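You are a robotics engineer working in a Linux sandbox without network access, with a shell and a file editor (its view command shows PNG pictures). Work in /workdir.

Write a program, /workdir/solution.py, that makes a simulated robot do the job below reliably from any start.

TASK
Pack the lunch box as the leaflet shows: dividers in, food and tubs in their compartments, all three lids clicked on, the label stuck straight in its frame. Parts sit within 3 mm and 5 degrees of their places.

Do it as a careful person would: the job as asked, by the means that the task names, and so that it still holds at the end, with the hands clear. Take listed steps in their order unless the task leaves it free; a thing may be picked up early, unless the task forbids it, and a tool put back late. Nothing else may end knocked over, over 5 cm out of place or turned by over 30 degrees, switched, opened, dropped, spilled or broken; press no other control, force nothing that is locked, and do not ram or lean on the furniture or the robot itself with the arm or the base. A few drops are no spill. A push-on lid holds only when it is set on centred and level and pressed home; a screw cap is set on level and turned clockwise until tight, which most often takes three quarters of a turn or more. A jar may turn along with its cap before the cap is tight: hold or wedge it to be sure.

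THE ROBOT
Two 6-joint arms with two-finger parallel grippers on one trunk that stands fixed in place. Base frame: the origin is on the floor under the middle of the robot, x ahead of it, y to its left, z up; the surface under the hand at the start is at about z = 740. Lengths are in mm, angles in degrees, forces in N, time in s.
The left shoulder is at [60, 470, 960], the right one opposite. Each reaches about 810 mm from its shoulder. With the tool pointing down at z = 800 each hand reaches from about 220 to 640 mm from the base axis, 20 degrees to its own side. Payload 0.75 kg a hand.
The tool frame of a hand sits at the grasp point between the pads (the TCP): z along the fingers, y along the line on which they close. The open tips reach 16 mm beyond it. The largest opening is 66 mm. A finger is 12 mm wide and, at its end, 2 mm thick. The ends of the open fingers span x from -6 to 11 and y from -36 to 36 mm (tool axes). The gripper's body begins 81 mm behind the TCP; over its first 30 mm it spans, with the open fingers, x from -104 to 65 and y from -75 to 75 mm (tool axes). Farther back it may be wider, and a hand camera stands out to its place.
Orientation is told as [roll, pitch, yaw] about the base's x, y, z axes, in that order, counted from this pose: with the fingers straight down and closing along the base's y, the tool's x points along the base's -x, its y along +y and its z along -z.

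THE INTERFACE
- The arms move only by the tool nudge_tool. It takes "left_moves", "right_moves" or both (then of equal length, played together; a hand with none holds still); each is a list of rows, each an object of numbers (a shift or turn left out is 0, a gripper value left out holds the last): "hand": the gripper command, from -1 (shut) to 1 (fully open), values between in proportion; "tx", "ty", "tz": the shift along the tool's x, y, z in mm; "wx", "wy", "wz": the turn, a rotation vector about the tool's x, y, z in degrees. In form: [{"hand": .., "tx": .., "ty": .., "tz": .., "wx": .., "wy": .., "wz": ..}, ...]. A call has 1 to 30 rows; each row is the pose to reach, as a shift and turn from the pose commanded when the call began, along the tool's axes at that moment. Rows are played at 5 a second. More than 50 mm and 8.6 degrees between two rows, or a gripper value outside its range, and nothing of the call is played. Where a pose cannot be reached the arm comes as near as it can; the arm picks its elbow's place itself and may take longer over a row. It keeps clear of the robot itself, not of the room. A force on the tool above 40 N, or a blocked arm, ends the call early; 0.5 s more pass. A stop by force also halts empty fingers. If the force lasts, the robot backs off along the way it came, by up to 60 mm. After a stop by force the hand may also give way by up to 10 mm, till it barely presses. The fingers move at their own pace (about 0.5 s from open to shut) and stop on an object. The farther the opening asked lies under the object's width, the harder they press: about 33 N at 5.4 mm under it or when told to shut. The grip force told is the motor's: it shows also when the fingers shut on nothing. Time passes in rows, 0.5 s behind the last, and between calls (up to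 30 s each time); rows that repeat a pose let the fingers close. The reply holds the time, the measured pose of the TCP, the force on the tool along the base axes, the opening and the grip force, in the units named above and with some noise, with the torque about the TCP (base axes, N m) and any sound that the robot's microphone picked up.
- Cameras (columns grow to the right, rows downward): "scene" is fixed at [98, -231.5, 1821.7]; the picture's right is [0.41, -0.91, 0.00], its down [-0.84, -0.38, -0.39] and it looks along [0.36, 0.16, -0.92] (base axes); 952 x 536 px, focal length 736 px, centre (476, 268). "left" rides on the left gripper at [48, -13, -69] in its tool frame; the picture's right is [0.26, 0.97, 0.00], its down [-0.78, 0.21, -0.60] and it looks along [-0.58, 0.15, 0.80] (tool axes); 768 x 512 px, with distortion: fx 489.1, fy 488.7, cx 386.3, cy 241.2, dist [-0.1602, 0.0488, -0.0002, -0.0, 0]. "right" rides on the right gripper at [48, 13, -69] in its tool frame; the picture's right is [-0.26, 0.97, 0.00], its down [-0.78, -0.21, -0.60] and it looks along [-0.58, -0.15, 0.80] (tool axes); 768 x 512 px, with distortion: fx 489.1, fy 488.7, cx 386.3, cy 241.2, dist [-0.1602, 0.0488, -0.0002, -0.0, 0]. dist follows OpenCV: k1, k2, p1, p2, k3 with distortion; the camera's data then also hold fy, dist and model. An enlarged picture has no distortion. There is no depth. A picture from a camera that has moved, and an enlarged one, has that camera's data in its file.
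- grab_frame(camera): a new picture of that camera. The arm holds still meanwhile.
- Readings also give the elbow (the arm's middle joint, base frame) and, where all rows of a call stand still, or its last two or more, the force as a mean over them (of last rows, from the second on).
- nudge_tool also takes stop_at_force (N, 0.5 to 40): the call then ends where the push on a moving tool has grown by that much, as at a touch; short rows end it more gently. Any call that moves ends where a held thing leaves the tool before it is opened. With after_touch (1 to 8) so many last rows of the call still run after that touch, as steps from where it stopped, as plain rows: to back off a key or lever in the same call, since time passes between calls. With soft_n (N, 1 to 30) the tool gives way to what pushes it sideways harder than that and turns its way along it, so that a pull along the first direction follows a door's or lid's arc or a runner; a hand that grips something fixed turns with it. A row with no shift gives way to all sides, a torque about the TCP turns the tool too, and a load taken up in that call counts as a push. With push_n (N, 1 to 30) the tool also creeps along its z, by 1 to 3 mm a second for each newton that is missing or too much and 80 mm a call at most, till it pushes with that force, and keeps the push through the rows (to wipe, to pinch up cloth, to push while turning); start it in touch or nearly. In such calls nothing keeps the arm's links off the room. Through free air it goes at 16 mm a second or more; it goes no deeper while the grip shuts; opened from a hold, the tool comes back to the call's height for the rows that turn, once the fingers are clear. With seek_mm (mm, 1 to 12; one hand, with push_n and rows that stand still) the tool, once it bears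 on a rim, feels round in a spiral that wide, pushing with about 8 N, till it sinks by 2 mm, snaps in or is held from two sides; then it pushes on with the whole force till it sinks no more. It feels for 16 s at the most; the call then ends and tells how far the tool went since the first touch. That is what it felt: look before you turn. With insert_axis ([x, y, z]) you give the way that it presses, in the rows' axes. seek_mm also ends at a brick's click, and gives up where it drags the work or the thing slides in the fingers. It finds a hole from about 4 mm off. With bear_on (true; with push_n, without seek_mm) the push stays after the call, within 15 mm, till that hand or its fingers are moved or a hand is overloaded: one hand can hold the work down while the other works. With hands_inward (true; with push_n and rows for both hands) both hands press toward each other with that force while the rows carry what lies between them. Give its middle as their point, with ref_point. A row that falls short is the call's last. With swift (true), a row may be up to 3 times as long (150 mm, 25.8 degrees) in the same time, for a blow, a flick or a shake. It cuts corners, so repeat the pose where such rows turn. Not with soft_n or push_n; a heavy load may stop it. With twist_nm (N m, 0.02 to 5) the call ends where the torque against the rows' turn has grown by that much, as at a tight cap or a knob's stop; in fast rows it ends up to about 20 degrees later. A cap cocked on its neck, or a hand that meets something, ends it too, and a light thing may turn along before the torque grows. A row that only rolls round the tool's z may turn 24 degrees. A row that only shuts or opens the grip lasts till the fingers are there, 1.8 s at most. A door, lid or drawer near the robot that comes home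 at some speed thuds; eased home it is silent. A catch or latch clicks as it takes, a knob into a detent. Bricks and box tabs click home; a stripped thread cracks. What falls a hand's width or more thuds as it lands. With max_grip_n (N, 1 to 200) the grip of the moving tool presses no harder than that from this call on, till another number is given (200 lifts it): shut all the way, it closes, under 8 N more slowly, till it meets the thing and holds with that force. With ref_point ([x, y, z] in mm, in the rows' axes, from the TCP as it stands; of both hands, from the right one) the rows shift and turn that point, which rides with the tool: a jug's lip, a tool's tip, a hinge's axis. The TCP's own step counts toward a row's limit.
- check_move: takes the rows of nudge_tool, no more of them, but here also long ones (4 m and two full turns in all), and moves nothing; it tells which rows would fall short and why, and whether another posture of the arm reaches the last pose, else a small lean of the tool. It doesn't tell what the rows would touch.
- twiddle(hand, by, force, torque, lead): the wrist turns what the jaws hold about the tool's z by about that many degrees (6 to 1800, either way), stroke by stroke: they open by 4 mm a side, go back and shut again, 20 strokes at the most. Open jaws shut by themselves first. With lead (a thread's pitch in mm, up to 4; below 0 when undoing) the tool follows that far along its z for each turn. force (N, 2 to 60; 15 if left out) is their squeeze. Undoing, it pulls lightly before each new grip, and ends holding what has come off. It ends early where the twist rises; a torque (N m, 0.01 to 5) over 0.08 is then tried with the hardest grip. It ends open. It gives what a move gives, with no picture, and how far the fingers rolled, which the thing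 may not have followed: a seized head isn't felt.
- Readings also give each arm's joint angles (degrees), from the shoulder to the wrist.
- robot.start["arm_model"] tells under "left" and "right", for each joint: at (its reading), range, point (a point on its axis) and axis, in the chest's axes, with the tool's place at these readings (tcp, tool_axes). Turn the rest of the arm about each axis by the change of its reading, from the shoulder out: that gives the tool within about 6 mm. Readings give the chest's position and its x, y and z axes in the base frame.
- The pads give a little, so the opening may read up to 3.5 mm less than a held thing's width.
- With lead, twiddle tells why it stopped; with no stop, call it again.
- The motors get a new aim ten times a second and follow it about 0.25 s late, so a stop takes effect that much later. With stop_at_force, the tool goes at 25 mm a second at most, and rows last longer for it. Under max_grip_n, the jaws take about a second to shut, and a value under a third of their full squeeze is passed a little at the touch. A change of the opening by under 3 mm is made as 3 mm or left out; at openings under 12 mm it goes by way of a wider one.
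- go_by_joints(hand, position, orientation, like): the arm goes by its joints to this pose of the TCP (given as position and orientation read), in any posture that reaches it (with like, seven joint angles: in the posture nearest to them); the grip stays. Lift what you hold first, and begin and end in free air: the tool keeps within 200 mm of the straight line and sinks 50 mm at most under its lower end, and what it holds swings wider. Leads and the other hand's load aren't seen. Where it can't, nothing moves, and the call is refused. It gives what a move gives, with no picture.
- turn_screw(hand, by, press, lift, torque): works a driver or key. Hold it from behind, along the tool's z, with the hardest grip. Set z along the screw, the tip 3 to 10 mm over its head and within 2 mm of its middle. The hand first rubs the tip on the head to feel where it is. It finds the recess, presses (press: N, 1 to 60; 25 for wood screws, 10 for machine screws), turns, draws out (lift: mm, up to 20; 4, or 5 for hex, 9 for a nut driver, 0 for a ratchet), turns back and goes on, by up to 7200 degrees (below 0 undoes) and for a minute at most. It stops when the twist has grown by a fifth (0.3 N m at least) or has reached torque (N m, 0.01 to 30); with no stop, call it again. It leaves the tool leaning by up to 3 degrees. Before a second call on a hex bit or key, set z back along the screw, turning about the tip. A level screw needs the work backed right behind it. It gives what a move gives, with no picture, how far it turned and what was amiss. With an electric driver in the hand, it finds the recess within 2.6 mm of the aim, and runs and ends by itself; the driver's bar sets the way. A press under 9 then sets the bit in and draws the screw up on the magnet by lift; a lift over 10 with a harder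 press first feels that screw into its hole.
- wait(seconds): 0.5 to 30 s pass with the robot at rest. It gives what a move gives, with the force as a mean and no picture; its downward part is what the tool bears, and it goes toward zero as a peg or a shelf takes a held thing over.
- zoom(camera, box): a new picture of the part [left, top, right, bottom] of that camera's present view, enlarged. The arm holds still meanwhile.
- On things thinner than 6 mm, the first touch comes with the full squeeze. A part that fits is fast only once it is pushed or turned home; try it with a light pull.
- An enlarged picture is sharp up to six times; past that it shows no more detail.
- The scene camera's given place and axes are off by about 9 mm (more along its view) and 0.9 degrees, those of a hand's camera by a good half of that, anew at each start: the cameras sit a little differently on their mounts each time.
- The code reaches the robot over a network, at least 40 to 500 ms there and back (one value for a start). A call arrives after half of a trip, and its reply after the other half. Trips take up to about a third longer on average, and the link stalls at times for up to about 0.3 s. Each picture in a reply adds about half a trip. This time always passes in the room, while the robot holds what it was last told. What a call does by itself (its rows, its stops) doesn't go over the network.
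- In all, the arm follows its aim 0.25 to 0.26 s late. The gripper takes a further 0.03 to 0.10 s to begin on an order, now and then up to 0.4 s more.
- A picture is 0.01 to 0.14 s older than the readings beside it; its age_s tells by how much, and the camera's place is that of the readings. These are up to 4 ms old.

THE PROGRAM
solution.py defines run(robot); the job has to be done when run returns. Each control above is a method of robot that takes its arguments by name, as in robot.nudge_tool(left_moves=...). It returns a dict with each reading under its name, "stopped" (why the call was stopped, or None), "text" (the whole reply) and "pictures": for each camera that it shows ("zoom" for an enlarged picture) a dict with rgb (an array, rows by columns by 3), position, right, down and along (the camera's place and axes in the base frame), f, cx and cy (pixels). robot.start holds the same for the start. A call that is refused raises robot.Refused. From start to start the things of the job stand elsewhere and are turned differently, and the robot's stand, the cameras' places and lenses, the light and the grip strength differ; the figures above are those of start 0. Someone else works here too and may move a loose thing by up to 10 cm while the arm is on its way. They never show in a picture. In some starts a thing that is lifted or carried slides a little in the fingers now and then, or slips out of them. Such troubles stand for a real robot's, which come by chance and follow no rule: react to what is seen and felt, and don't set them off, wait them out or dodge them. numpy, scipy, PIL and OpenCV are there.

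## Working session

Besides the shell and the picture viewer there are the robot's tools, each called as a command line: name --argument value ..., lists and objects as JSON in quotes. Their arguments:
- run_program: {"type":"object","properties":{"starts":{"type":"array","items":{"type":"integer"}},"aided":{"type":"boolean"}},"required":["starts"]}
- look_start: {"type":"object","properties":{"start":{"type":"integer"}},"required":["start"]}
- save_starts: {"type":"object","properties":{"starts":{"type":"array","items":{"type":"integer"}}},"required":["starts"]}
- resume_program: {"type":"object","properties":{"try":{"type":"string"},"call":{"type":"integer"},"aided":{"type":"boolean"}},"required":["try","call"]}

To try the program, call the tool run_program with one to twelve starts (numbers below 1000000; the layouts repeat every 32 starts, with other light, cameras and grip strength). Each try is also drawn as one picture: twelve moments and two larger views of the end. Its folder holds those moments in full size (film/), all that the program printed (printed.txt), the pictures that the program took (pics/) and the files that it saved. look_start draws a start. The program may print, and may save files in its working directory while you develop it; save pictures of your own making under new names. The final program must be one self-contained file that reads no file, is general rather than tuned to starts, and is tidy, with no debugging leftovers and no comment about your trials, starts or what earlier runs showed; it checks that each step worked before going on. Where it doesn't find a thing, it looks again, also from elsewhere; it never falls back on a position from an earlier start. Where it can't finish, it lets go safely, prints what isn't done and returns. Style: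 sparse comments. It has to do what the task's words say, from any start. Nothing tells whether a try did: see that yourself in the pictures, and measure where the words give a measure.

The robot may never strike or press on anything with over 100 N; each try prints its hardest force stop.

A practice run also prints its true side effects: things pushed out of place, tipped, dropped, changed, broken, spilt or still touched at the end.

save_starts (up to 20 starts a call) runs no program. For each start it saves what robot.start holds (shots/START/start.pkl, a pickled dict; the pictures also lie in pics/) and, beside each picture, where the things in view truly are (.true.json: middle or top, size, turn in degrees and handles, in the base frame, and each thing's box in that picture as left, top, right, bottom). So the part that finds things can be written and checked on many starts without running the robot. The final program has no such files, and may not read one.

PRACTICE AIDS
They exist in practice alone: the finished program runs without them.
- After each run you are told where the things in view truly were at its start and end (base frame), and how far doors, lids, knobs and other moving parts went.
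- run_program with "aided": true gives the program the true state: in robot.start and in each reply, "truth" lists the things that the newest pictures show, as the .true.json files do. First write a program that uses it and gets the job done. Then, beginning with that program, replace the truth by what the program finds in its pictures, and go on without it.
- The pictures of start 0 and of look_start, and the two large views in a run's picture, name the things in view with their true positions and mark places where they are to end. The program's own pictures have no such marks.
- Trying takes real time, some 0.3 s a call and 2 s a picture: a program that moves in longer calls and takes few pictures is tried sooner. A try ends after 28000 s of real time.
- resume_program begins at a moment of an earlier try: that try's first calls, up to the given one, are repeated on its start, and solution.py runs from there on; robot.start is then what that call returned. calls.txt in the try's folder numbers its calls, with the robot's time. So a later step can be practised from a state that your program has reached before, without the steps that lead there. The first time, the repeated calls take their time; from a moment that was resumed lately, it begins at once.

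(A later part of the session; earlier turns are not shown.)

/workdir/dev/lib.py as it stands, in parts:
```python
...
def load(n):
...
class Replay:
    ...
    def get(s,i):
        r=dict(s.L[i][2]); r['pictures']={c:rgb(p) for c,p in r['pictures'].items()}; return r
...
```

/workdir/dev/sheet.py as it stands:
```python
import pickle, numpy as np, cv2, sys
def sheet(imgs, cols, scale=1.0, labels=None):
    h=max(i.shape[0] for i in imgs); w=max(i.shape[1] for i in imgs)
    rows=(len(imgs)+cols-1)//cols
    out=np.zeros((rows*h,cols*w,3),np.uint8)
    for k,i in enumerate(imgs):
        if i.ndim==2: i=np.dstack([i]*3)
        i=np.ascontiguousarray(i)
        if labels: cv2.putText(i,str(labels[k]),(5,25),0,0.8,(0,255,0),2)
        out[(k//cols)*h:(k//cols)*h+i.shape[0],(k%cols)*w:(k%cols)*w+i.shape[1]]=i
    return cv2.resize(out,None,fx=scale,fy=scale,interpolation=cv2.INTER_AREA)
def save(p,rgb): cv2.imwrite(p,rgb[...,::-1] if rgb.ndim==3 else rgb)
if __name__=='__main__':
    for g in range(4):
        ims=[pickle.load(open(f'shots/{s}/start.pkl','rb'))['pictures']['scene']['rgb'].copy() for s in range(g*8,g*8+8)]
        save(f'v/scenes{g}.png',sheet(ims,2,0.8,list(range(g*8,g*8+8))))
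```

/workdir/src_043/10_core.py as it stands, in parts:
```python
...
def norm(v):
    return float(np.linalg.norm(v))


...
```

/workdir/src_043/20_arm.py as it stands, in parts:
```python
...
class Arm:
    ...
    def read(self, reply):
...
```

```bash
cd /workdir; cat src/40_things.py; cat dev/wrap.py; cat dev/ev.sh dev/score.py dev/t_last.py dev/t_slot.py
```

```text
# ---------------------------------------------------------------- things

FLOOR = 4.0
TRAY = np.array([144.0, 84.5, 12.0])
HANDLES = (-78, 78)
LYING = np.array([6.0, 6.0, 0.01, 0.01, 0.01, 8.0])


def block(xs, ys, zs):
    return np.array(list(itertools.product(xs, ys, zs)), float)


def turned(*rings):
    return np.vstack([circle(radius, z, 48)[0] for radius, z in rings])


def lump(a, b, height, power, upright):
    """A superellipsoid."""
    ring = circle(1, 0, 48)[0]
    ring = ring / (np.abs(ring) ** power).sum(1, keepdims=True) ** (1 / power) * [a, b, 0]
    return np.vstack([ring * (1 - abs(t) ** upright) ** (1 / upright) + UP * (1 + t) * height / 2
                      for t in np.sin(np.linspace(-1.45, 1.45, 13))])


def silhouette(hull, eye, step):
    """The outline of a convex body, seen from a place."""
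    middle = hull.mean(0)
    rays = unit(hull - eye)
    sight = unit(rays.mean(0))
    side = unit(np.cross(sight, [0.3, 0.9, 0.1]))
    flat = rays @ np.array([side, np.cross(sight, side)]).T * (norm(middle - eye) / np.maximum(rays @ sight, 0.1))[:, None]
    order = cv2.convexHull(np.float32(flat), returnPoints=False).ravel()
    order = np.r_[order, order[0]]
    way = np.r_[0, np.cumsum(np.linalg.norm(np.diff(flat[order], axis=0), axis=1))]
    marks = np.arange(step / 2, way[-1], step)
    points = np.column_stack([np.interp(marks, way, hull[order, k]) for k in range(3)])
    along = unit(np.diff(hull[order], axis=0))[np.searchsorted(way, marks) - 1]
    outward = unit(np.cross(along, points - eye))
    outward *= np.sign(((points - middle) * outward).sum(1))[:, None]
    return np.stack([points, outward, np.cross(unit(points - eye), outward)])


class Kind:
    """A convex shape that stands on its origin and is gripped across its y.

    colour: red against the table's brightness, green over red and blue over red, then how far each of these and its
    mottling may stray. channels: the mix of colours in which it
    is brighter than its ground, by at least contrast. marks: edges to use in place of its silhouette. rough: how far
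    its true outline strays, in mm. width: the opening that the fingers read on it.
    """

    def __init__(self, name, hull, colour=None, channels=(0, 0, -1), contrast=0.2, marks=None, rough=1.0,
                 round=False, squeeze=200.0, hold=14.0, width=2.0):
        self.name, self.hull, self.colour, self.channels, self.contrast = name, hull, colour, channels, contrast
        self.marks, self.rough, self.round, self.squeeze, self.hold = marks, rough, round, squeeze, hold
        self.half, self.height = np.ptp(hull[:, :2], axis=0) / 2, hull[:, 2].max()
        self.corner = 0.0 if len(hull) == 8 else self.half[1] * (1.0 if round else 0.6)
        self.level = self.height / 2 if marks is None else marks[0, 0, 2]
        self.boxed, self.width = self, width

    def outline(self, pose, eye):
        """In the thing's own axes."""
        if self.marks is not None:
            return self.marks
        return silhouette(self.hull, pose.inv()(eye), 1.0 + self.half[0] / 60)

    def image(self, rgb, brightness):
        return rgb @ np.float32(self.channels) / np.float32(brightness * self.contrast)

    def traced(self, view, pose):
        """The pose nearby at which the outline lies on the picture's edges, or None."""
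        pose, fitting, visible = fit_pose(self, pose, [view], reach=2.5)
        dbg("      traced", self.name, pose.p, "%.1f fit %.2f vis %.2f like %.2f" % (pose.yaw, fitting, visible, self.likeness(view, pose)), truth_of("", pose.p))
        needed = 0.8 if self is LABEL else 0.3 + 0.3 / self.rough ** 2
        return pose if fitting > needed and visible > 0.2 else None

    def likeness(self, view, pose):
        """How well the colour at a pose suits this kind, from 0 to 1."""
        ring = circle(1, 0, 16)[0] * np.r_[self.half, 0]
        points = pose(np.vstack([ring * part for part in (0.5, 0.6, 0.7)]) + UP * 0.85 * self.height)
        uv = view.project(points[view.shows(points)])
        if self.colour is None or len(uv) < 8:
            return float(self.colour is None)
        colours = np.array([view.sample(view.rgb[..., k], uv) for k in range(3)]) + 3
        r, g, b = np.median(colours, 1)
        mottle = np.divide(*np.percentile(colours.sum(0), (85, 15)))
        miss = np.log(np.array([r / view.brightness, g / r, b / r, mottle]) / (*self.colour[0], 1)) / self.colour[1]
        return float(np.exp(-0.5 * miss @ miss))


class Divider(Kind):
    """Known by its bright top face and its ends."""

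    def __init__(self, name, length):
        a = length / 2
        super().__init__(name, block((-a, a), (-1.5, 1.5), (0, 40)), ((0.6, 0.39, 0.23), (0.6, 0.35, 0.6, 9)), (1, -1, 0),
                         0.1, rectangle(a, 1.5, 40, 0.7, 2.5), hold=28)

    def outline(self, pose, eye):
        sides = silhouette(self.hull, pose.inv()(eye), 1.5)
        return joined([self.marks, sides[:, (np.abs(sides[0, :, 0]) > self.half[0] - 0.01) & (sides[0, :, 2] > 5)]])


class Crumbed(Kind):
    """Known by how vivid it is, which its shadow doesn't change."""

    def image(self, rgb, brightness):
        return vividness(rgb, 2, brightness) / 0.25


class Glazed(Kind):
    """Known from above by its upper half, since the lower one mirrors the ground."""

    def outline(self, pose, eye):
        eye = pose.inv()(eye)
        return silhouette(self.hull[self.hull[:, 2] > 0.51 * self.height * (unit(eye)[2] > 0.82)], eye, 1.5)


class ClearLid(Kind):
    """Its edges are bright or dark by what they mirror, so only their direction counts."""

    def outline(self, pose, eye):
        return joined([self.marks, silhouette(self.hull * 0.965, pose.inv()(eye), 1.5)])

    def traced(self, view, pose):
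        down, across = np.gradient(cv2.GaussianBlur(self.image(view.rgb, view.brightness), (0, 0), 1.5))
        lines = np.dstack([down ** 2 - across ** 2, -2 * down * across]) / (down ** 2 + across ** 2 + 0.015)[..., None]
        lines = cv2.GaussianBlur(lines, (0, 0), 1.2) * ~view.hidden[..., None]
        points, _, along = placed(pose, self.outline(pose, view.pose.p))
        u, v = unit(view.project(points + along) - view.project(points)).T
        steps = np.arange(-12, 12.1, 0.75)
        shifts = block(steps, steps, range(-3, 4))
        met = cv2.remap(lines, np.float32(view.project(points + shifts[:, None])), None, cv2.INTER_LINEAR)
        scores = (met * np.column_stack([u * u - v * v, 2 * u * v])).sum(2).mean(1)
        shift = shifts[scores.argmax()]
        dbg("      traced", shift, "%.2f of %.2f" % (scores.max(), view.shows(points + shift).mean()))
        return pose.shifted(shift * [1, 1, 0]) if scores.max() > 0.48 * max(0.4, view.shows(points + shift).mean()) else None


class Lidded(Kind):
    """A clear lid over the box, known by being cooler in colour than all round it."""

    def __init__(self, name, hull, hold):
        super().__init__(name, hull, rough=1.3, round=True, squeeze=12.0, hold=hold, width=55.2)
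        self.level = self.height - 5.5

    def outline(self, pose, eye):
        return silhouette(self.hull[self.hull[:, 2] >= self.height - 11] * [0.96, 0.96, 1], pose.inv()(eye), 1.5)

    def image(self, rgb, brightness):
        return -vividness(rgb, 2, brightness) / 0.05


class Band(Kind):
    """The label's red band, without its lettering."""

    def image(self, rgb, brightness):
        return cv2.morphologyEx(vividness(rgb, 1, brightness), cv2.MORPH_CLOSE, np.ones((9, 9))).clip(0.15) / 0.25


def vividness(rgb, channel, brightness):
    return (rgb[..., 0] - rgb[..., channel]) / (rgb[..., 0] + rgb[..., channel] + np.float32(0.1 * brightness))


LONG = Divider("long divider", 239)
SHORT = Divider("short divider", 170)
CROQUETTE = Crumbed("croquette", lump(34, 26.2, 28.5, 2.5, 2.8) + [0.6, -1.1, 0], ((1.11, 0.57, 0.19), (0.4, 0.25, 0.6, 2)),
                    rough=3, squeeze=4.0, width=43.2)
RIB = Glazed("rib", lump(31.1, 19.4, 29, 4.7, 3.9) + [0.2, 0.2, 0], ((0.44, 0.53, 0.49), (0.5, 0.4, 0.5, 3)),
             rough=2, squeeze=4.0, width=36.0)
BITE = Crumbed("chicken bite", lump(17.9, 17.9, 27, 2, 2.7), ((0.82, 0.48, 0.21), (0.4, 0.25, 0.6, 2)),
               rough=3, round=True, squeeze=4.0, width=31.8)
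ROLL = Kind("rice roll", turned((18.5, 0), (18.5, 22)), ((1.38, 1, 1), (0.3, 0.1, 0.12, 1.5)), (0, 0, 1),
            marks=circle(17.7, 22, 80), round=True, squeeze=4.0, hold=15, width=32.5)
RADISH = Kind("radish tub", turned((22, 0), (25, 30)), ((1.45, 1.05, 0.94), (0.3, 0.1, 0.2, 0.3)), (0, 1, -1), 0.08,
              circle(24.8, 30, 100), round=True, squeeze=8.0, hold=22, width=47.5)
SAUCE = Kind("sauce tub", RADISH.hull, ((0.64, 0.36, 0.28), (0.5, 0.35, 0.5, 1)), (1, -0.5, -0.5), 0.1,
             RADISH.marks, round=True, squeeze=8.0, hold=22, width=47.5)
TUB_LID = ClearLid("tub lid", turned((29, 0), (29, 11)), ((1.03, 1, 1), (0.25, 0.06, 0.08, 0.2)), (0.33, 0.34, 0.33), 0.03,
                   circle(25.7, 10.5, 100), rough=1.3, round=True, squeeze=12.0, hold=7, width=55.2)
TUB_LID.boxed = Lidded("tub lid", TUB_LID.hull, TUB_LID.hold)
CAPPED_TUB = Lidded("closed tub", turned((22, 0), (29, 24), (29, 35)), 31)
BIG_LID = Kind("big lid", block((-127, 127), (-92.5, 92.5), (0, 12)), None, (0, 0.3, 0.7), 0.12, frame_marks(32.3, 42.3, 12),
               hold=22.5, width=13.1)
LABEL = Kind("label", block((-25, 25), (-35, 35), (0, 0.2)), ((1.43, 1, 1), (0.35, 0.12, 0.15, 9)), (1, 0, 0),
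             marks=rectangle(25, 35, 0, 1.5, 1.5))
BAND = Band("band", block((-25, 25), (-8.55, 8.55), (0, 0.2)), marks=rectangle(25, 8.55, 0, 1, 1))
CLOSED_BOX = Kind("box", block((-127, 127), (-92.5, 92.5), (0, 53.5)), None, BIG_LID.channels, BIG_LID.contrast,
                  frame_marks(32.3, 42.3, 53.5))
LUNCH_BOX = Kind("box", block((-123, 123), (-88.5, 88.5), (0, 50)), None, (0.33, 0.34, 0.33), 0.12, RIM_LINE)


class Thing:
    """Its place is in the box's axes; so is its seat, once it lies in the box."""

    def __init__(self, kind, x=0.0, y=0.0, z=FLOOR, yaw=0.0):
        self.kind, self.place = kind, standing(x, y, z, yaw)
        self.box = self.seat = self.last = None
        self.tries = self.placings = self.limit = 0

    @property
    def pose(self):
        return self.box.pose * self.seat if self.box else self.seat

    @property
    def slotted(self):
        return bool(self.box) and isinstance(self.kind, Divider)

    @property
    def look(self):
        return self.kind.boxed if self.box else self.kind

    def put(self, pose, box=None):
        self.box, self.seat = box, box.pose.inv() * pose if box else pose

    def lose(self, where=None):
        self.last = self.pose if where is None else Pose(where, (self.pose or self.last).R)
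        self.put(None)

    def miss(self):
        """How far it lies from its place, in mm and in degrees."""
        if not self.box or self.slotted:
            return (0, 0) if self.box else (np.inf, np.inf)
        return norm((self.seat.p - self.place.p)[:2]), abs(wrap(self.seat.yaw - self.place.yaw, 180)) * (not self.kind.round)


def search(view, kind, centre, half, floor, yaw=0.0, turn=90.0, expected=False):
    """Likely poses of a thing that stands within a rectangle of the table, each with a score of at most 1.

    Where the thing is expected, its colour counts for less and nearness to the middle for a little.
    """
    step, found, eye = 1.5, [], view.pose.p
    half = np.broadcast_to(half, 2)
    counts = np.ceil(half / 90).astype(int)
    tile = half / counts
    reach = int(norm(kind.half) / step) + 16
    yaws = [0] if kind.round else yaw + np.linspace(-turn, turn, 2 * int(turn * kind.half.max() / kind.rough / 130) + 3)
    image = kind.image(view.rgb, view.brightness)
    # Squaring a direction makes it the same as its opposite.
    power = 2 if isinstance(kind, ClearLid) else 1
    for index in itertools.product(*map(range, counts)):
        middle = np.r_[centre[:2] - half + (2 * np.array(index) + 1) * tile, floor + kind.level]
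        top, seen, grid = view.flat(image, middle[:2], tile + reach * step, middle[2], step)
        seen = np.float32(cv2.erode(seen.view(np.uint8), np.ones((3, 3))))
        if not seen.any():
            continue
        blur = max(0.8, 0.6 * kind.rough)
        slope = np.dstack(np.gradient(cv2.GaussianBlur(top, (0, 0), blur))) @ np.complex64([1, 1j])
        slope = (slope / (np.abs(slope) + 0.2 / blur)) ** power * seen
        best, best_yaw = np.zeros(top.shape), np.zeros(top.shape)
        for angle in yaws:
            pose = standing(*middle[:2], floor, angle)
            outline = placed(pose, kind.outline(pose, eye))
            points, beside, ahead = (eye + (p - eye) * (middle[2] - eye[2]) / (p[:, 2:] - eye[2])
                                     for p in (outline[0], outline[0] + outline[1], outline[0] + outline[2]))
            outward = np.cross(unit(ahead - points), UP)
            inward = (outward @ [1, 1j, 0] * np.sign(((points - beside) * outward).sum(1))) ** power
            ends = np.abs(outline[1] @ pose.R[:, 0]) > 0.5
            weight = (1 + ends * len(ends) / max(1, ends.sum()) * isinstance(kind, Divider))
            kernel = np.zeros((3, 2 * reach + 1, 2 * reach + 1), np.float32)
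            cells = tuple(np.clip(np.round((points - middle)[:, :2] / step).astype(int) + reach, 0, 2 * reach).T)
            for layer, values in zip(kernel, (inward.real, inward.imag, 1)):
                np.add.at(layer, cells, values * weight / weight.sum())
            score = cv2.filter2D(slope.real.copy(), -1, kernel[0]) + cv2.filter2D(slope.imag.copy(), -1, kernel[1])
            score /= np.sqrt(np.maximum(cv2.filter2D(seen, -1, kernel[2]), 0.2))
            best_yaw[score > best] = angle
            best = np.maximum(best, score)
        best -= 0.05 * expected * (((grid - middle)[..., :2] / tile) ** 2).sum(-1)
        peaks = (best == cv2.dilate(best, np.ones((7, 7)))) & (best > 0.15)
        for i, j in np.argwhere(peaks[reach:-reach, reach:-reach]) + reach:
            pose = standing(*grid[i, j, :2], floor, best_yaw[i, j])
            found.append((best[i, j] * max(0.35 * expected, kind.likeness(view, pose)) ** 0.5, pose))
    return sorted(found, key=lambda entry: -entry[0])


def fit_pose(kind, pose, views, sigma=LYING, reach=5.0, pivot=None):
    """Lays a thing's outline on the pictures; sigma is in the axes of the pivot, or else the thing's own.

    Returns the pose, the share of the outline in sight that lies on an edge, and the share in sight.
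    """
    pivot = pivot or pose
    rest = pivot.inv() * pose

    def moved(x):
        return pivot * Pose(x[:3], rot(x[3:6])) * rest

    def grown(outline, x):
        return placed(moved(x), np.stack([outline[0] + x[6] * outline[1], outline[1], outline[2]]))

    scale = max(view.pixels_per_mm(pose.p) for view in views)
    images = [cv2.GaussianBlur(kind.image(view.rgb, view.brightness), (0, 0), max(0.5, 0.2 * kind.rough * scale))
              for view in views]
    sigma = np.r_[sigma[:3], np.multiply(sigma[3:], 0.001 if kind.round else 1), 0.1 * kind.rough]
    x, least = np.zeros(7), 0.3 / max(1.0, 0.25 * kind.rough * scale)
    for mm in (reach, max(reach / 2, kind.rough), kind.rough, kind.rough):
        outlines = [kind.outline(moved(x), view.pose.p) for view in views]
        parts = [(view, image, least, lambda y, outline=outline: grown(outline, y))
                 for view, image, outline in zip(views, images, outlines)]
        x, _, hits, in_sight = fit_edges(parts, sigma, [max(2.0, round(mm * scale))], x, max(0.6, 0.6 * (kind.rough - 1) * scale))
    dbg('      fit', kind.name, x, hits, in_sight) if globals().get('VERBOSE') else 0
    return moved(x), hits / max(in_sight, 10), in_sight / sum(outline.shape[1] for outline in outlines)


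import pickle as _pickle, sys as _sys, traceback as _tb, time as _time, io as _io, base64 as _b64, zlib as _zlib
np.set_printoptions(precision=2, suppress=True, linewidth=220)
_R = [None]
def dbg(*a):
    print('[%d]' % getattr(_R[0], 'n', 0), *a)
def truth_of(word, near=None):
    ts = [t for t in (getattr(_R[0], 'truth', None) or []) if word in t['name']]
    if near is not None: ts = sorted(ts, key=lambda t: norm(np.array(t['centre'][:2]) - near[:2]))[:1]
    return [(t['centre'], t['yaw'], t['tilt']) for t in ts]
class _P(_pickle.Pickler):
    def persistent_id(s, o):
        if o is _R[0]: return 'robot'
        if isinstance(o, (type, Kind)):
            for k, v in list(globals().items()):
                if v is o and not k.startswith('_'): return 'g:' + k
        if isinstance(o, np.ndarray) and o.size > 20000: return 'z:' + repr(o.shape)
        if isinstance(o, dict) and 'pictures' in o: return 'reply'
class _U(_pickle.Unpickler):
    def persistent_load(s, i):
        return _R[0] if i == 'robot' else _R[0].start if i == 'reply' else globals()[i[2:]] if i[0] == 'g' else np.zeros(eval(i[2:]), np.uint8)
def checkpoint(state):
    with open('cp_%d.pkl' % _R[0].n, 'wb') as f: _P(f).dump(state)
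    print('== checkpoint', _R[0].n, 't', getattr(_R[0], 't', 0))
def restored():
    s = globals().get('_STATE')
    if s: _R[0].n = _CALL
    return s and _U(_io.BytesIO(_zlib.decompress(_b64.b64decode(s)))).load()
class _Log:
    def __init__(s, robot):
        s._r = robot; s.start = robot.start; s.Refused = robot.Refused; s.n = 0; s.truth = robot.start.get('truth'); s.t = 0
        s._f = open('log.pkl', 'wb'); s._put('start', {}, robot.start)
    def _put(s, name, kw, r):
        r = dict(r); r['pictures'] = {c: {k: v for k, v in p.items() if k != 'rgb'} for c, p in r.get('pictures', {}).items()}
        _pickle.dump((name, kw, r), s._f); s._f.flush()
    def __getattr__(s, name):
        def call(**kw):
            try: r = getattr(s._r, name)(**kw)
            except s.Refused as e: print('   <refused>', name, e, kw if name[0] == 'g' else ''); raise
            s._put(name, kw, r); s.n += 1; s.t = r.get('time_s', s.t)
            if r.get('pictures') and 'truth' in r: s.truth = r['truth']
            if r.get('stopped') or r.get('heard') or 'out of reach' in r['text']:
                print('   <call %d t=%s>' % (s.n, r.get('time_s')), r.get('stopped'), [l for l in r['text'].split('\n') if 'heard' in l or 'out of reach' in l])
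            return r
        return call
_glance, _scene = Cell.glance, Cell.scene
def _keep(v):
    with open('views.pkl', 'ab') as f: _pickle.dump((_R[0].n, v.pose.p, v.pose.R, np.packbits(v.hidden), v.white), f)
    return v
Cell.glance = lambda s, *a: _keep(_glance(s, *a))
Cell.scene = lambda s, *a: _keep(_scene(s, *a))
_run = run
def run(robot):
    out = _sys.stdout; _sys.stdout = open('dev.txt', 'w', buffering=1); t0 = _time.time()
    try:
        _R[0] = _Log(robot); _run(_R[0])
    except Exception:
        _tb.print_exc(file=_sys.stdout); print(_tb.format_exc()[-300:], file=out)
    finally:
        print('real %.0f s, cpu %.0f s, sim %s' % (_time.time() - t0, _time.process_time(), _R[0].t)); _sys.stdout = out
def true_seat(thing):
    b = truth_of('cream lunch'); word = {'rice roll': 'roll', 'tub lid': 'round tub', 'closed tub': ' tub lid'}.get(thing.kind.name, thing.kind.name); t = truth_of(word, thing.pose.p)
    if not b or not t: return ''
    box = standing(*b[0][0][:2], TABLE, b[0][1] + round(wrap(thing.box.pose.yaw - b[0][1]) / 180) * 180)
    box = standing(*box.p, box.yaw + 0.5 * np.clip(wrap(thing.box.pose.yaw - box.yaw), -0.5, 0.5))
    return 'true', (box.inv()(t[0][0]) - thing.place.p - UP * thing.kind.height / 2).round(1), round(wrap(t[0][1] - box.yaw - thing.place.yaw, 180)), t[0][2]
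Solid.bevel = 0.0
#!/bin/bash
# ev.sh run first last [drop] : the log between two calls without routine lines
awk -v a=$2 -v b=$3 '{ if (match($0,/^\[[0-9]+\]/)) n=substr($0,2,RLENGTH-2)+0; if (n>=a && n<=b) print }' /workdir/runs/$1/dev.txt | grep -v -E "${4:-sight|traced|lies| way | came }" | cut -c1-${5:-190}
exec(open('/workdir/dev/lib.py').read())
import re
W={'long divider':[(0,0)],'short divider':[(-40,0),(40,0)],'small croquette':[(-80,43)],'glazed rib':[(0,43)],'chicken bite':[(61,61.5),(100,61.5),(80.5,25)],
 'rice roll slice':[(-80,-63),(-80,-23)],'radish tub':[(0,-43)],'sauce tub':[(80,-43)],'round tub lid':[(0,-43),(80,-43)],'lunch box label':[(0,0)]}
def score(T):
    b=[t for t in T if 'cream' in t['name']][0]; ins=[t for t in T if t['name'] in W]
    def errs(yaw,c):
        B=standing(*c,0,yaw); out=[]
        for t in ins:
            p=B.inv()(t['centre'])[:2]; e=min((p-w for w in np.array(W[t['name']],float)),key=norm); out.append(e)
        return np.array(out)
    yaw=min((b['yaw'],b['yaw']+180),key=lambda y:np.abs(errs(y,b['centre'][:2])).sum())
    ys=[wrap(t['yaw']-yaw,90) for t in ins if 'divider' in t['name']]+[0,0]; yaw+=np.clip(np.mean(ys),-.5,.5)
    E=errs(yaw,b['centre'][:2]); txt=[]
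    for t,e in zip(ins,E):
        a=wrap(t['yaw']-yaw,90) if any(w in t['name'] for w in('croq','rib','label','divider')) else 0
        if norm(e)>2.0 or abs(a)>3 or t.get('tilt',0)>2 or 'label' in t['name']: txt.append('%s %.1f(%.1f,%.1f) a%.0f t%s z%d'%(t['name'].split()[-1],norm(e),*e,a,t.get('tilt'),t['centre'][2]))
    return len(ins),txt
if __name__=='__main__':
  for d in sorted(glob.glob('/workdir/runs/%03d_*'%int(sys.argv[1]))):
    n=os.path.basename(d); txt=open(d+'/dev.txt').read()
    if 'DONE' not in txt: print(n,'not done'); continue
    T=[r['truth'] for _,_,r in load(n) if r.get('truth') and r['pictures']][-1]
    print(n,'landings',len(re.findall(r'\]       band .* tilt [0-4] ',txt))-1,*score(T))
import sys,glob,re,numpy as np
np.set_printoptions(precision=1,suppress=True,linewidth=200)
rows={}
for run in sys.argv[1:]:
  for d in sorted(glob.glob('/workdir/runs/%03d_*'%int(run))):
    txt=open(d+'/dev.txt').read()
    if 'DONE' not in txt: continue
    L=[l for l in txt.split('\n') if re.match(r'\[\d+\]    lies',l)]
    last=L[-1].split(']')[0]
    for l in L:
        if not l.startswith(last+']') or 'divider' in l: continue
        m=re.match(r"\[\d+\]    lies (.*?) (True|False) \[(.*?)\] (\S+) \('true', array\(\[(.*?)\]\)",l)
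        if not m: continue
        b=np.array(m[3].split(),float); t=np.array(m[5].split(','),float)[:2]
        rows.setdefault(m[1],[]).append(np.r_[b,t])
for k,v in rows.items():
    v=np.array(v); e=v[:,:2]-v[:,2:]
    print(k,len(v),'believed',np.percentile(np.hypot(*v[:,:2].T),(50,90,100)),'true',np.percentile(np.hypot(*v[:,2:].T),(50,90,100)),'mean true',v[:,2:].mean(0),'err mean',e.mean(0),'sd',e.std(0))
import sys,glob,re,numpy as np,os
np.set_printoptions(precision=1,suppress=True,linewidth=200)
def vec(s): return np.array(re.search(r'\[([^\]]*)\]',s)[1].split(),float)
for run in sys.argv[1:]:
  for d in sorted(glob.glob('/workdir/runs/%03d_*'%int(run))):
    L=open(d+'/dev.txt').read().split('\n'); yaw=0
    for i,l in enumerate(L):
        m=re.search(r'sight box \[.*?\] (\S+) ',l)
        if m: yaw=float(m[1])
        m=re.search(r'\] (long|short) divider (\w+) boxed cost (\S+) lean (\d+)',l)
        if m: cur=m
        if ' slot ' in l and ' slot ' not in L[i-1]:
            a=np.radians(yaw+90*(cur[1]=='short')); R=np.array([[np.cos(a),np.sin(a)],[-np.sin(a),np.cos(a)]])
            out=[];j=i
            while re.search(r' slot | lower | release ',L[j]):
                v=vec(L[j].split(']',1)[1]); out.append('%4.1f %4.1f %4.1f'%(*(R@v[:2]),v[2])); j+=1
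            bad='mishap' in L[j] or 'stopped' in L[j] or 'stopped' in L[j-2]
            print(os.path.basename(d)[1:].replace('start',''),cur[1][0],cur[4],' | '.join(out[:5]),'JAM'*bad)
```

```bash
cd /workdir; python3 dev/score.py 45; python3 dev/t_last.py 45; python3 dev/t_last.py 42 43; ls runs/045_start10; cat dev/lib.py
```

```text
045_start0 not done
045_start1 landings 1 15 ['label 2.2(-1.5,1.7) a0 t0 z793']
045_start10 landings 1 15 ['bite 3.3(2.7,-1.8) a0 t0 z758', 'bite 2.4(0.4,2.3) a0 t0 z758', 'label 0.0(0.0,0.0) a0 t0 z793']
045_start11 landings 1 15 ['croquette 2.6(-1.5,2.1) a0 t0 z759', 'label 1.4(1.2,0.7) a0 t0 z793']
045_start13 not done
045_start18 landings 1 15 ['bite 2.9(-2.0,-2.2) a0 t0 z758', 'label 3.2(-3.0,-0.9) a0 t0 z793']
045_start19 landings 2 15 ['bite 2.0(-1.6,-1.3) a0 t0 z758', 'label 1.4(1.2,-0.8) a0 t0 z793']
045_start20 landings 3 15 ['bite 2.8(-2.0,1.9) a0 t0 z758', 'bite 2.9(0.6,2.9) a0 t0 z758', 'label 1.0(0.2,-1.0) a1 t0 z793']
045_start21 not done
045_start29 landings 1 15 ['croquette 2.8(2.0,2.0) a0 t0 z759', 'bite 3.0(3.0,-0.5) a0 t0 z758', 'label 1.0(0.0,1.0) a-1 t0 z793']
045_start4 landings 2 15 ['label 0.0(0.0,0.0) a0 t0 z793']
045_start7 landings 1 15 ['label 2.2(2.2,-0.5) a0 t0 z793']
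croquette 9 believed [1.  1.7 1.9] true [1.1 1.9 2.1] mean true [-0.1  0.5] err mean [ 0.2 -0.1] sd [0.5 0.3]
rib 9 believed [0.8 1.4 1.5] true [0.9 1.7 1.7] mean true [ 0.2 -0.1] err mean [-0.   0.2] sd [0.3 0.4]
chicken bite 27 believed [1.  1.9 2.5] true [1.5 2.1 2.9] mean true [-0.1  0. ] err mean [0.3 0.3] sd [0.6 0.6]
rice roll 18 believed [0.9 1.3 1.5] true [1.  1.8 2.2] mean true [ 0.1 -0.2] err mean [0.2 0.3] sd [0.4 0.5]
closed tub 18 believed [0.9 1.2 1.5] true [0.9 1.5 2.2] mean true [-0.2  0. ] err mean [0.3 0.1] sd [0.5 0.5]
croquette 15 believed [0.6 1.3 1.6] true [0.9 1.3 1.7] mean true [ 0.2 -0.3] err mean [-0.3 -0. ] sd [0.2 0.6]
rib 15 believed [1.5 2.1 2.3] true [1.  2.2 2.5] mean true [-0.2  0.1] err mean [-0.2 -0.1] sd [0.3 0.4]
chicken bite 45 believed [1.1 1.9 2.3] true [0.9 2.2 3.1] mean true [-0.3 -0.2] err mean [-0.1  0.2] sd [0.6 0.7]
rice roll 30 believed [1.  1.9 2.1] true [1.3 2.  2.7] mean true [ 0.1 -0.5] err mean [0.  0.1] sd [0.4 0.5]
calls.txt
cp_120.pkl
cp_146.pkl
cp_169.pkl
cp_190.pkl
cp_207.pkl
cp_229.pkl
cp_249.pkl
cp_273.pkl
cp_296.pkl
cp_318.pkl
cp_339.pkl
cp_362.pkl
cp_385.pkl
cp_410.pkl
cp_462.pkl
cp_506.pkl
cp_542.pkl
cp_66.pkl
cp_93.pkl
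dev.txt
film
film.png
log.pkl
pics
printed.txt
solution.py
views.pkl
import sys, glob, pickle, os, json
sys.path.insert(0,'/workdir/dev')
exec(''.join(open(f).read() for f in sorted(glob.glob('/workdir/src/*.py'))), globals())
from sheet import sheet, save
np.set_printoptions(precision=2, suppress=True, linewidth=200)
def start(s): return pickle.load(open(f'/workdir/shots/{s}/start.pkl','rb'))
def truth(s):
    seen={}
    for c in ('scene','left','right'):
        for t in json.load(open(f'/workdir/shots/{s}/pics/000_{c}.true.json'))['things']: seen[(t['name'],tuple(t['centre']))]=t
    return list(seen.values())
def rundir(n):
    return sorted(glob.glob(f'/workdir/runs/{int(n):03d}_*'))[0] if str(n).isdigit() else sorted(glob.glob(f'/workdir/runs/{n}*'))[0]
def load(n):
    d=rundir(n); f=open(d+'/log.pkl','rb'); L=[]
    while True:
        try: L.append(pickle.load(f))
        except EOFError: break
    files=sorted(glob.glob(d+'/pics/*.png'),key=lambda s:int(os.path.basename(s).split('_')[0])); by={}
    for x in files: by.setdefault(x.split('_')[-1][:-4],[]).append(x)
    for name,kw,r in L:
        for c,p in r['pictures'].items(): p['file']=by[c].pop(0)
    return L
def rgb(p):
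    p=dict(p); p['rgb']=cv2.imread(p['file'])[...,::-1].copy(); return p
class Done(BaseException): pass
class Replay:
    class Refused(Exception): pass
    def __init__(s,n):
        s.L=load(n); s.n=0; s.start=s.get(0)
    def get(s,i):
        r=dict(s.L[i][2]); r['pictures']={c:rgb(p) for c,p in r['pictures'].items()}; return r
    def __getattr__(s,name):
        def call(**kw):
            s.n+=1
            if s.n>=len(s.L) or s.L[s.n][0]!=name: raise Done(f'diverged at {s.n} {name}')
            return s.get(s.n)
        return call
class Still:
    def __init__(s,st): s.start=st
def draw(view,P,col=(0,255,0),im=None,r=1):
    im=np.clip(view.rgb,0,255).astype(np.uint8) if im is None else im
    for u in view.project(np.reshape(P,(-1,3))):
        if np.abs(u).max()<5000: cv2.circle(im,tuple(np.round(u*16).astype(int).tolist()),int(16*r),col,-1,cv2.LINE_AA,4)
    return im

def true_scene(s):
    st=start(s); p=st['pictures']['scene']; v=View(p,told_pose(p))
    ts=[t for t in json.load(open(f'/workdir/shots/{s}/pics/000_scene.true.json'))['things'] if 'box' in t and max(t['size'])<75]
    X=np.array([t['centre'] for t in ts]); uv=np.array([[(t['box'][0]+t['box'][2])/2,(t['box'][1]+t['box'][3])/2] for t in ts])
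    x=solve(lambda y:(v.project(X,v.pose.nudged(y))-uv).ravel()/0.6,np.zeros(6),[9,9,12,1,1,1],scale=2.0,rounds=8)[0]
    return v.pose.nudged(x)

def dbg(*a): print(*a)
def checkpoint(s): pass
def truth_of(*a): return ''
def pic(n,call):
    f=glob.glob(rundir(n)+'/pics/%03d_*.png'%call)[0]; p=json.load(open(f[:-3]+'json')) if os.path.exists(f[:-3]+'json') else {}
    return f
def views(n):
    L=load(n); f=open(rundir(n)+'/views.pkl','rb'); out={}; src=open(rundir(n)+'/solution.py').read()
    first=int(src.split('\n_CALL=')[1].split()[0]) if '\n_CALL=' in src else 0
    class Lazy(dict):
        def __getitem__(s,k):
            c,p,R,h,w=dict.__getitem__(s,k); r=L[c-first][2]; v=View(rgb(list(r['pictures'].values())[0]),Pose(p,R),w)
            v.hidden=np.unpackbits(h)[:v.hidden.size].reshape(v.hidden.shape).astype(bool); v.truth=r.get('truth'); v.name=list(r['pictures'])[0]+str(L[c-first][1].get('camera')); return v
    out=Lazy()
    while True:
        try: e=pickle.load(f); out[e[0]]=e
        except EOFError: return out
def state(n,call,robot=None):
    class U(pickle.Unpickler):
        def persistent_load(s,i): return robot if i in('robot','reply') else globals()[i[2:]] if i[0]=='g' else np.zeros(eval(i[2:]),np.uint8)
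    return U(open(rundir(n)+'/cp_%d.pkl'%call,'rb')).load()
def overlay(v,items=(),dim=True):
    im=np.clip(v.rgb,0,255).astype(np.uint8)
    if dim: im[cv2.morphologyEx(v.hidden.view(np.uint8),cv2.MORPH_GRADIENT,np.ones((2,2)))>0]=(0,120,255)
    for k,P in items: draw(v,P(k.outline(P,v.pose.p)[0]),im=im,r=0.8)
    return im
def edgeview(v,k,P,mm=3,crop=None,scale=1):
    """outline (green) and found edges (red)"""
    sc=v.pixels_per_mm(P.p); img=cv2.GaussianBlur(k.image(v.rgb,v.brightness),(0,0),max(0.5,0.2*k.rough*sc))
    o=placed(P,k.outline(P,v.pose.p)); ok,uv,nrm,vis=v.edges(img,o,max(2,round(mm*sc)),0.3/max(1,0.25*k.rough*sc))
    pu=v.project(o[0]); lo=np.maximum(pu.min(0)-20,0).astype(int); hi=np.minimum(pu.max(0)+20,v.size).astype(int)
    im=overlay(v)[lo[1]:hi[1],lo[0]:hi[0]]; scale=crop/max(im.shape[:2]) if crop else scale
    im=cv2.resize(im,None,fx=scale,fy=scale,interpolation=cv2.INTER_CUBIC)
    for pts,col in ((pu,(0,255,0)),(uv[ok],(0,0,255))):
        for u in pts: cv2.circle(im,tuple(np.round(((u-lo+0.5)*scale-0.5)*16).astype(int).tolist()),20,col,-1,cv2.LINE_AA,4)
    return im
def before(n,call):
    cps=sorted(int(f.split('_')[-1][:-4]) for f in glob.glob(rundir(n)+'/cp_*.pkl')); return max(c for c in cps if c<=call)
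```

```bash
cd /workdir; cat > dev/t_drift.py <<'EOF'
exec(open('/workdir/dev/lib.py').read())
import re
n=sys.argv[1]; word=sys.argv[2]
L=load(n); last=None
for i,(name,kw,r) in enumerate(L):
    if r.get('truth') and r['pictures']:
        T=r['truth']; b=[t for t in T if 'cream' in t['name']]
        if not b: continue
        b=b[0]
        s=(b['centre'],b['yaw'],[(t['centre'],t['yaw']) for t in T if word in t['name'] and norm(np.array(t['centre'][:2])-b['centre'][:2])<140])
        if s!=last: print(i,list(r['pictures']),s)
        last=s
EOF
python3 dev/t_drift.py 045_start10 bite | tail -25; grep -E "lies chicken" runs/045_start10/dev.txt | tail -12; cat runs/045_start10/printed.txt | tail -5
```

```text
0 ['scene', 'right', 'left'] ([297.0, -54.0, 765.0], -83.0, [])
93 ['zoom'] ([297.0, -56.0, 765.0], -83.0, [])
120 ['zoom'] ([296.0, -55.0, 765.0], -83.0, [])
146 ['zoom'] ([293.0, -55.0, 765.0], -83.0, [])
218 ['zoom'] ([293.0, -55.0, 765.0], -83.0, [([359.0, -109.0, 817.0], -127.0)])
219 ['right'] ([293.0, -55.0, 765.0], -83.0, [([359.0, -110.0, 817.0], -127.0)])
229 ['zoom'] ([293.0, -55.0, 765.0], -83.0, [([360.0, -110.0, 758.0], -127.0)])
262 ['zoom'] ([293.0, -55.0, 765.0], -83.0, [([360.0, -110.0, 758.0], -127.0), ([367.0, -147.0, 818.0], -53.0)])
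263 ['right'] ([293.0, -55.0, 765.0], -83.0, [([360.0, -110.0, 758.0], -127.0), ([366.0, -147.0, 818.0], -53.0)])
273 ['zoom'] ([293.0, -54.0, 765.0], -83.0, [([360.0, -110.0, 758.0], -127.0), ([364.0, -147.0, 758.0], -52.0)])
307 ['zoom'] ([293.0, -54.0, 765.0], -83.0, [([360.0, -110.0, 758.0], -127.0), ([326.0, -131.0, 820.0], -67.0), ([364.0, -147.0, 758.0], -52.0)])
318 ['zoom'] ([293.0, -54.0, 765.0], -83.0, [([360.0, -110.0, 758.0], -127.0), ([329.0, -131.0, 758.0], -67.0), ([364.0, -147.0, 758.0], -52.0)])
385 ['zoom'] ([293.0, -55.0, 765.0], -83.0, [([360.0, -110.0, 758.0], -127.0), ([329.0, -131.0, 758.0], -67.0), ([364.0, -147.0, 758.0], -52.0)])
410 ['zoom'] ([293.0, -55.0, 765.0], -83.0, [([361.0, -110.0, 758.0], -126.0), ([330.0, -131.0, 758.0], -67.0), ([365.0, -147.0, 758.0], -52.0)])
528 ['zoom'] ([293.0, -55.0, 765.0], -83.0, [([360.0, -111.0, 758.0], -126.0), ([330.0, -132.0, 758.0], -67.0), ([365.0, -148.0, 758.0], -52.0)])
543 ['zoom'] ([293.0, -55.0, 765.0], -83.0, [([360.0, -111.0, 758.0], -126.0), ([330.0, -132.0, 758.0], -67.0), ([365.0, -147.0, 758.0], -52.0)])
[385]    lies chicken bite True [0.85 0.  ] 45.0 ('true', array([ 1.5, -1.4,  0.5]), -44, 0)
[385]    lies chicken bite True [ 0.36 -1.09] -60.0 ('true', array([-0.3, -1.8,  0.5]), 31, 0)
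[385]    lies chicken bite True [0.35 1.86] -75.0 ('true', array([-0.8,  1.8,  0.5]), 16, 0)
[410]    lies chicken bite True [ 0.85 -0.47] 45.0 ('true', array([ 1.6, -0.4,  0.5]), -43, 0)
[410]    lies chicken bite True [ 0.37 -1.33] -60.0 ('true', array([-0.2, -0.8,  0.5]), 31, 0)
[410]    lies chicken bite True [0.35 1.57] -75.0 ('true', array([-0.7,  2.8,  0.5]), 16, 0)
[462]    lies chicken bite True [ 0.82 -0.34] 45.0 ('true', array([ 1.6, -0.4,  0.5]), -43, 0)
[462]    lies chicken bite True [ 0.42 -1.3 ] -60.0 ('true', array([-0.2, -0.8,  0.5]), 31, 0)
[462]    lies chicken bite True [0.34 1.69] -75.0 ('true', array([-0.7,  2.8,  0.5]), 16, 0)
[506]    lies chicken bite True [ 1.17 -0.63] 45.0 ('true', array([ 1.6, -0.4,  0.5]), -43, 0)
[506]    lies chicken bite True [ 0.4  -1.31] -60.0 ('true', array([-0.2, -0.8,  0.5]), 31, 0)
[506]    lies chicken bite True [0.37 1.46] -75.0 ('true', array([-0.7,  2.8,  0.5]), 16, 0)
```

```bash
cd /workdir; for s in 18 1 7 20 19; do echo == $s; grep -E "band|frame" runs/045_start$s/dev.txt | tail -8 | cut -c1-200; done
```

```text
== 18
[744]       frame [-1.76  0.02  0.45] 0.1 fit 0.49 vis 0.42
[744]       band [-0.04  1.48  0.  ] 0.1 tilt 12 fit 1.00 vis 0.71 [([458.0, -186.0, 812.0], -89.0, 31)] [([449.0, -189.0, 765.0], -89.0, 0)]
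[748]       frame [-0.12  0.01  0.19] 0.0 fit 0.62 vis 0.40
[748]       band [ 0.97 -0.26  0.  ] 0.2 tilt 13 fit 1.00 vis 0.71 [([456.0, -186.0, 812.0], -89.0, 31)] [([449.0, -189.0, 765.0], -89.0, 0)]
[750]       frame [-0.79 -0.07  0.77] -0.1 fit 0.47 vis 0.45
[750]       band [0.12 1.05 0.  ] 0.1 tilt 1 fit 1.00 vis 0.72 [([454.0, -186.0, 804.0], -89.0, 1)] [([449.0, -189.0, 765.0], -89.0, 0)]
[762]       frame [-0.1   0.34 -1.35] -0.0 fit 1.00 vis 1.00
[762]       band [-2.21 -0.45  0.  ] 0.1 tilt 1 fit 1.00 vis 1.00 [([448.0, -186.0, 793.0], -89.0, 0)] [([449.0, -189.0, 765.0], -89.0, 0)]
== 1
[761]       frame [-0.04  0.07 -0.65] 0.0 fit 0.89 vis 0.46
[761]       band [-2.62  2.85  0.  ] 0.2 tilt 20 fit 1.00 vis 0.57 [([342.0, -166.0, 815.0], -104.0, 36)] [([330.0, -165.0, 765.0], -104.0, 0)]
[765]       frame [-0.09  0.03  0.18] -0.1 fit 0.88 vis 0.48
[765]       band [-0.17  0.95  0.  ] 0.1 tilt 11 fit 1.00 vis 0.58 [([338.0, -167.0, 812.0], -104.0, 31)] [([330.0, -165.0, 765.0], -104.0, 0)]
[767]       frame [-0.08  0.02 -1.06] -0.1 fit 0.88 vis 0.50
[767]       band [-0.98  1.58  0.  ] 0.3 tilt 3 fit 1.00 vis 0.62 [([337.0, -166.0, 805.0], -104.0, 2)] [([330.0, -165.0, 765.0], -104.0, 0)]
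[779]       frame [-0.36  0.44 -1.88] 0.0 fit 1.00 vis 1.00
[779]       band [-1.27  0.8   0.  ] -0.1 tilt 0 fit 1.00 vis 1.00 [([331.0, -164.0, 793.0], -104.0, 0)] [([329.0, -165.0, 765.0], -104.0, 0)]
== 7
[690]       frame [ 0.06 -0.05 -0.12] -0.1 fit 0.90 vis 0.58
[690]       band [1.07 0.27 0.  ] -0.4 tilt 14 fit 1.00 vis 0.84 [([365.0, -81.0, 812.0], -105.0, 31)] [([358.0, -77.0, 765.0], -104.0, 0)]
[696]       frame [0.09 0.03 0.14] -0.0 fit 0.89 vis 0.57
[696]       band [0.49 0.04 0.  ] 0.1 tilt 14 fit 1.00 vis 0.84 [([365.0, -80.0, 812.0], -104.0, 31)] [([358.0, -77.0, 765.0], -104.0, 0)]
[698]       frame [-0.16  0.04 -0.08] 0.0 fit 0.82 vis 0.61
[698]       band [2.16 0.37 0.  ] 0.8 tilt 4 fit 1.00 vis 0.86 [([363.0, -81.0, 804.0], -104.0, 4)] [([358.0, -77.0, 765.0], -104.0, 0)]
[707]       frame [ 0.29  0.45 -1.93] -0.0 fit 1.00 vis 1.00
[707]       band [2.08 0.07 0.  ] 0.3 tilt 1 fit 1.00 vis 1.00 [([357.0, -79.0, 793.0], -104.0, 0)] [([358.0, -77.0, 765.0], -104.0, 0)]
== 20
[797]       frame [-0.23  0.01 -0.42] 0.0 fit 0.84 vis 0.47
[797]       band [-0.66 -4.31  0.  ] -0.4 tilt 28 fit 0.99 vis 0.75 [([347.0, -172.0, 816.0], -101.0, 40)] [([341.0, -172.0, 765.0], -101.0, 0)]
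[800]       frame [-0.15 -0.01 -0.22] 0.0 fit 0.73 vis 0.49
[800]       band [ 0.05 -0.76  0.  ] 0.1 tilt 14 fit 1.00 vis 0.77 [([348.0, -173.0, 812.0], -100.0, 32)] [([341.0, -172.0, 765.0], -101.0, 0)]
[802]       frame [-0.2   0.07 -0.26] 0.1 fit 0.82 vis 0.53
[802]       band [-0.04 -0.5   0.  ] 0.6 tilt 3 fit 1.00 vis 0.78 [([345.0, -172.0, 805.0], -100.0, 3)] [([341.0, -172.0, 765.0], -101.0, 0)]
[813]       frame [-0.25  0.37 -2.22] 0.0 fit 1.00 vis 1.00
[813]       band [-0.15 -1.41  0.  ] 0.3 tilt 1 fit 1.00 vis 1.00 [([340.0, -171.0, 793.0], -100.0, 0)] [([341.0, -171.0, 765.0], -101.0, 0)]
== 19
[790]       frame [-0.4   0.   -0.47] 0.2 fit 0.79 vis 0.60
[790]       band [0.59 0.92 0.  ] -0.3 tilt 12 fit 1.00 vis 0.83 [([300.0, -18.0, 814.0], -101.0, 36)] [([288.0, -15.0, 765.0], 79.0, 0)]
[793]       frame [0.12 0.09 0.22] -0.1 fit 0.79 vis 0.60
[793]       band [-0.65 -1.77  0.  ] 0.3 tilt 16 fit 1.00 vis 0.83 [([298.0, -17.0, 815.0], -100.0, 39)] [([288.0, -15.0, 765.0], 79.0, 0)]
[795]       frame [-0.45  0.03 -0.45] 0.1 fit 0.77 vis 0.63
[795]       band [0.65 0.63 0.  ] -0.4 tilt 1 fit 0.98 vis 0.83 [([297.0, -18.0, 806.0], -100.0, 4)] [([288.0, -15.0, 765.0], 79.0, 0)]
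[806]       frame [ 0.03  0.13 -1.05] -0.0 fit 1.00 vis 1.00
[806]       band [1.1  0.04 0.  ] 0.1 tilt 0 fit 1.00 vis 1.00 [([287.0, -16.0, 793.0], -100.0, 0)] [([288.0, -15.0, 765.0], 80.0, 0)]
```

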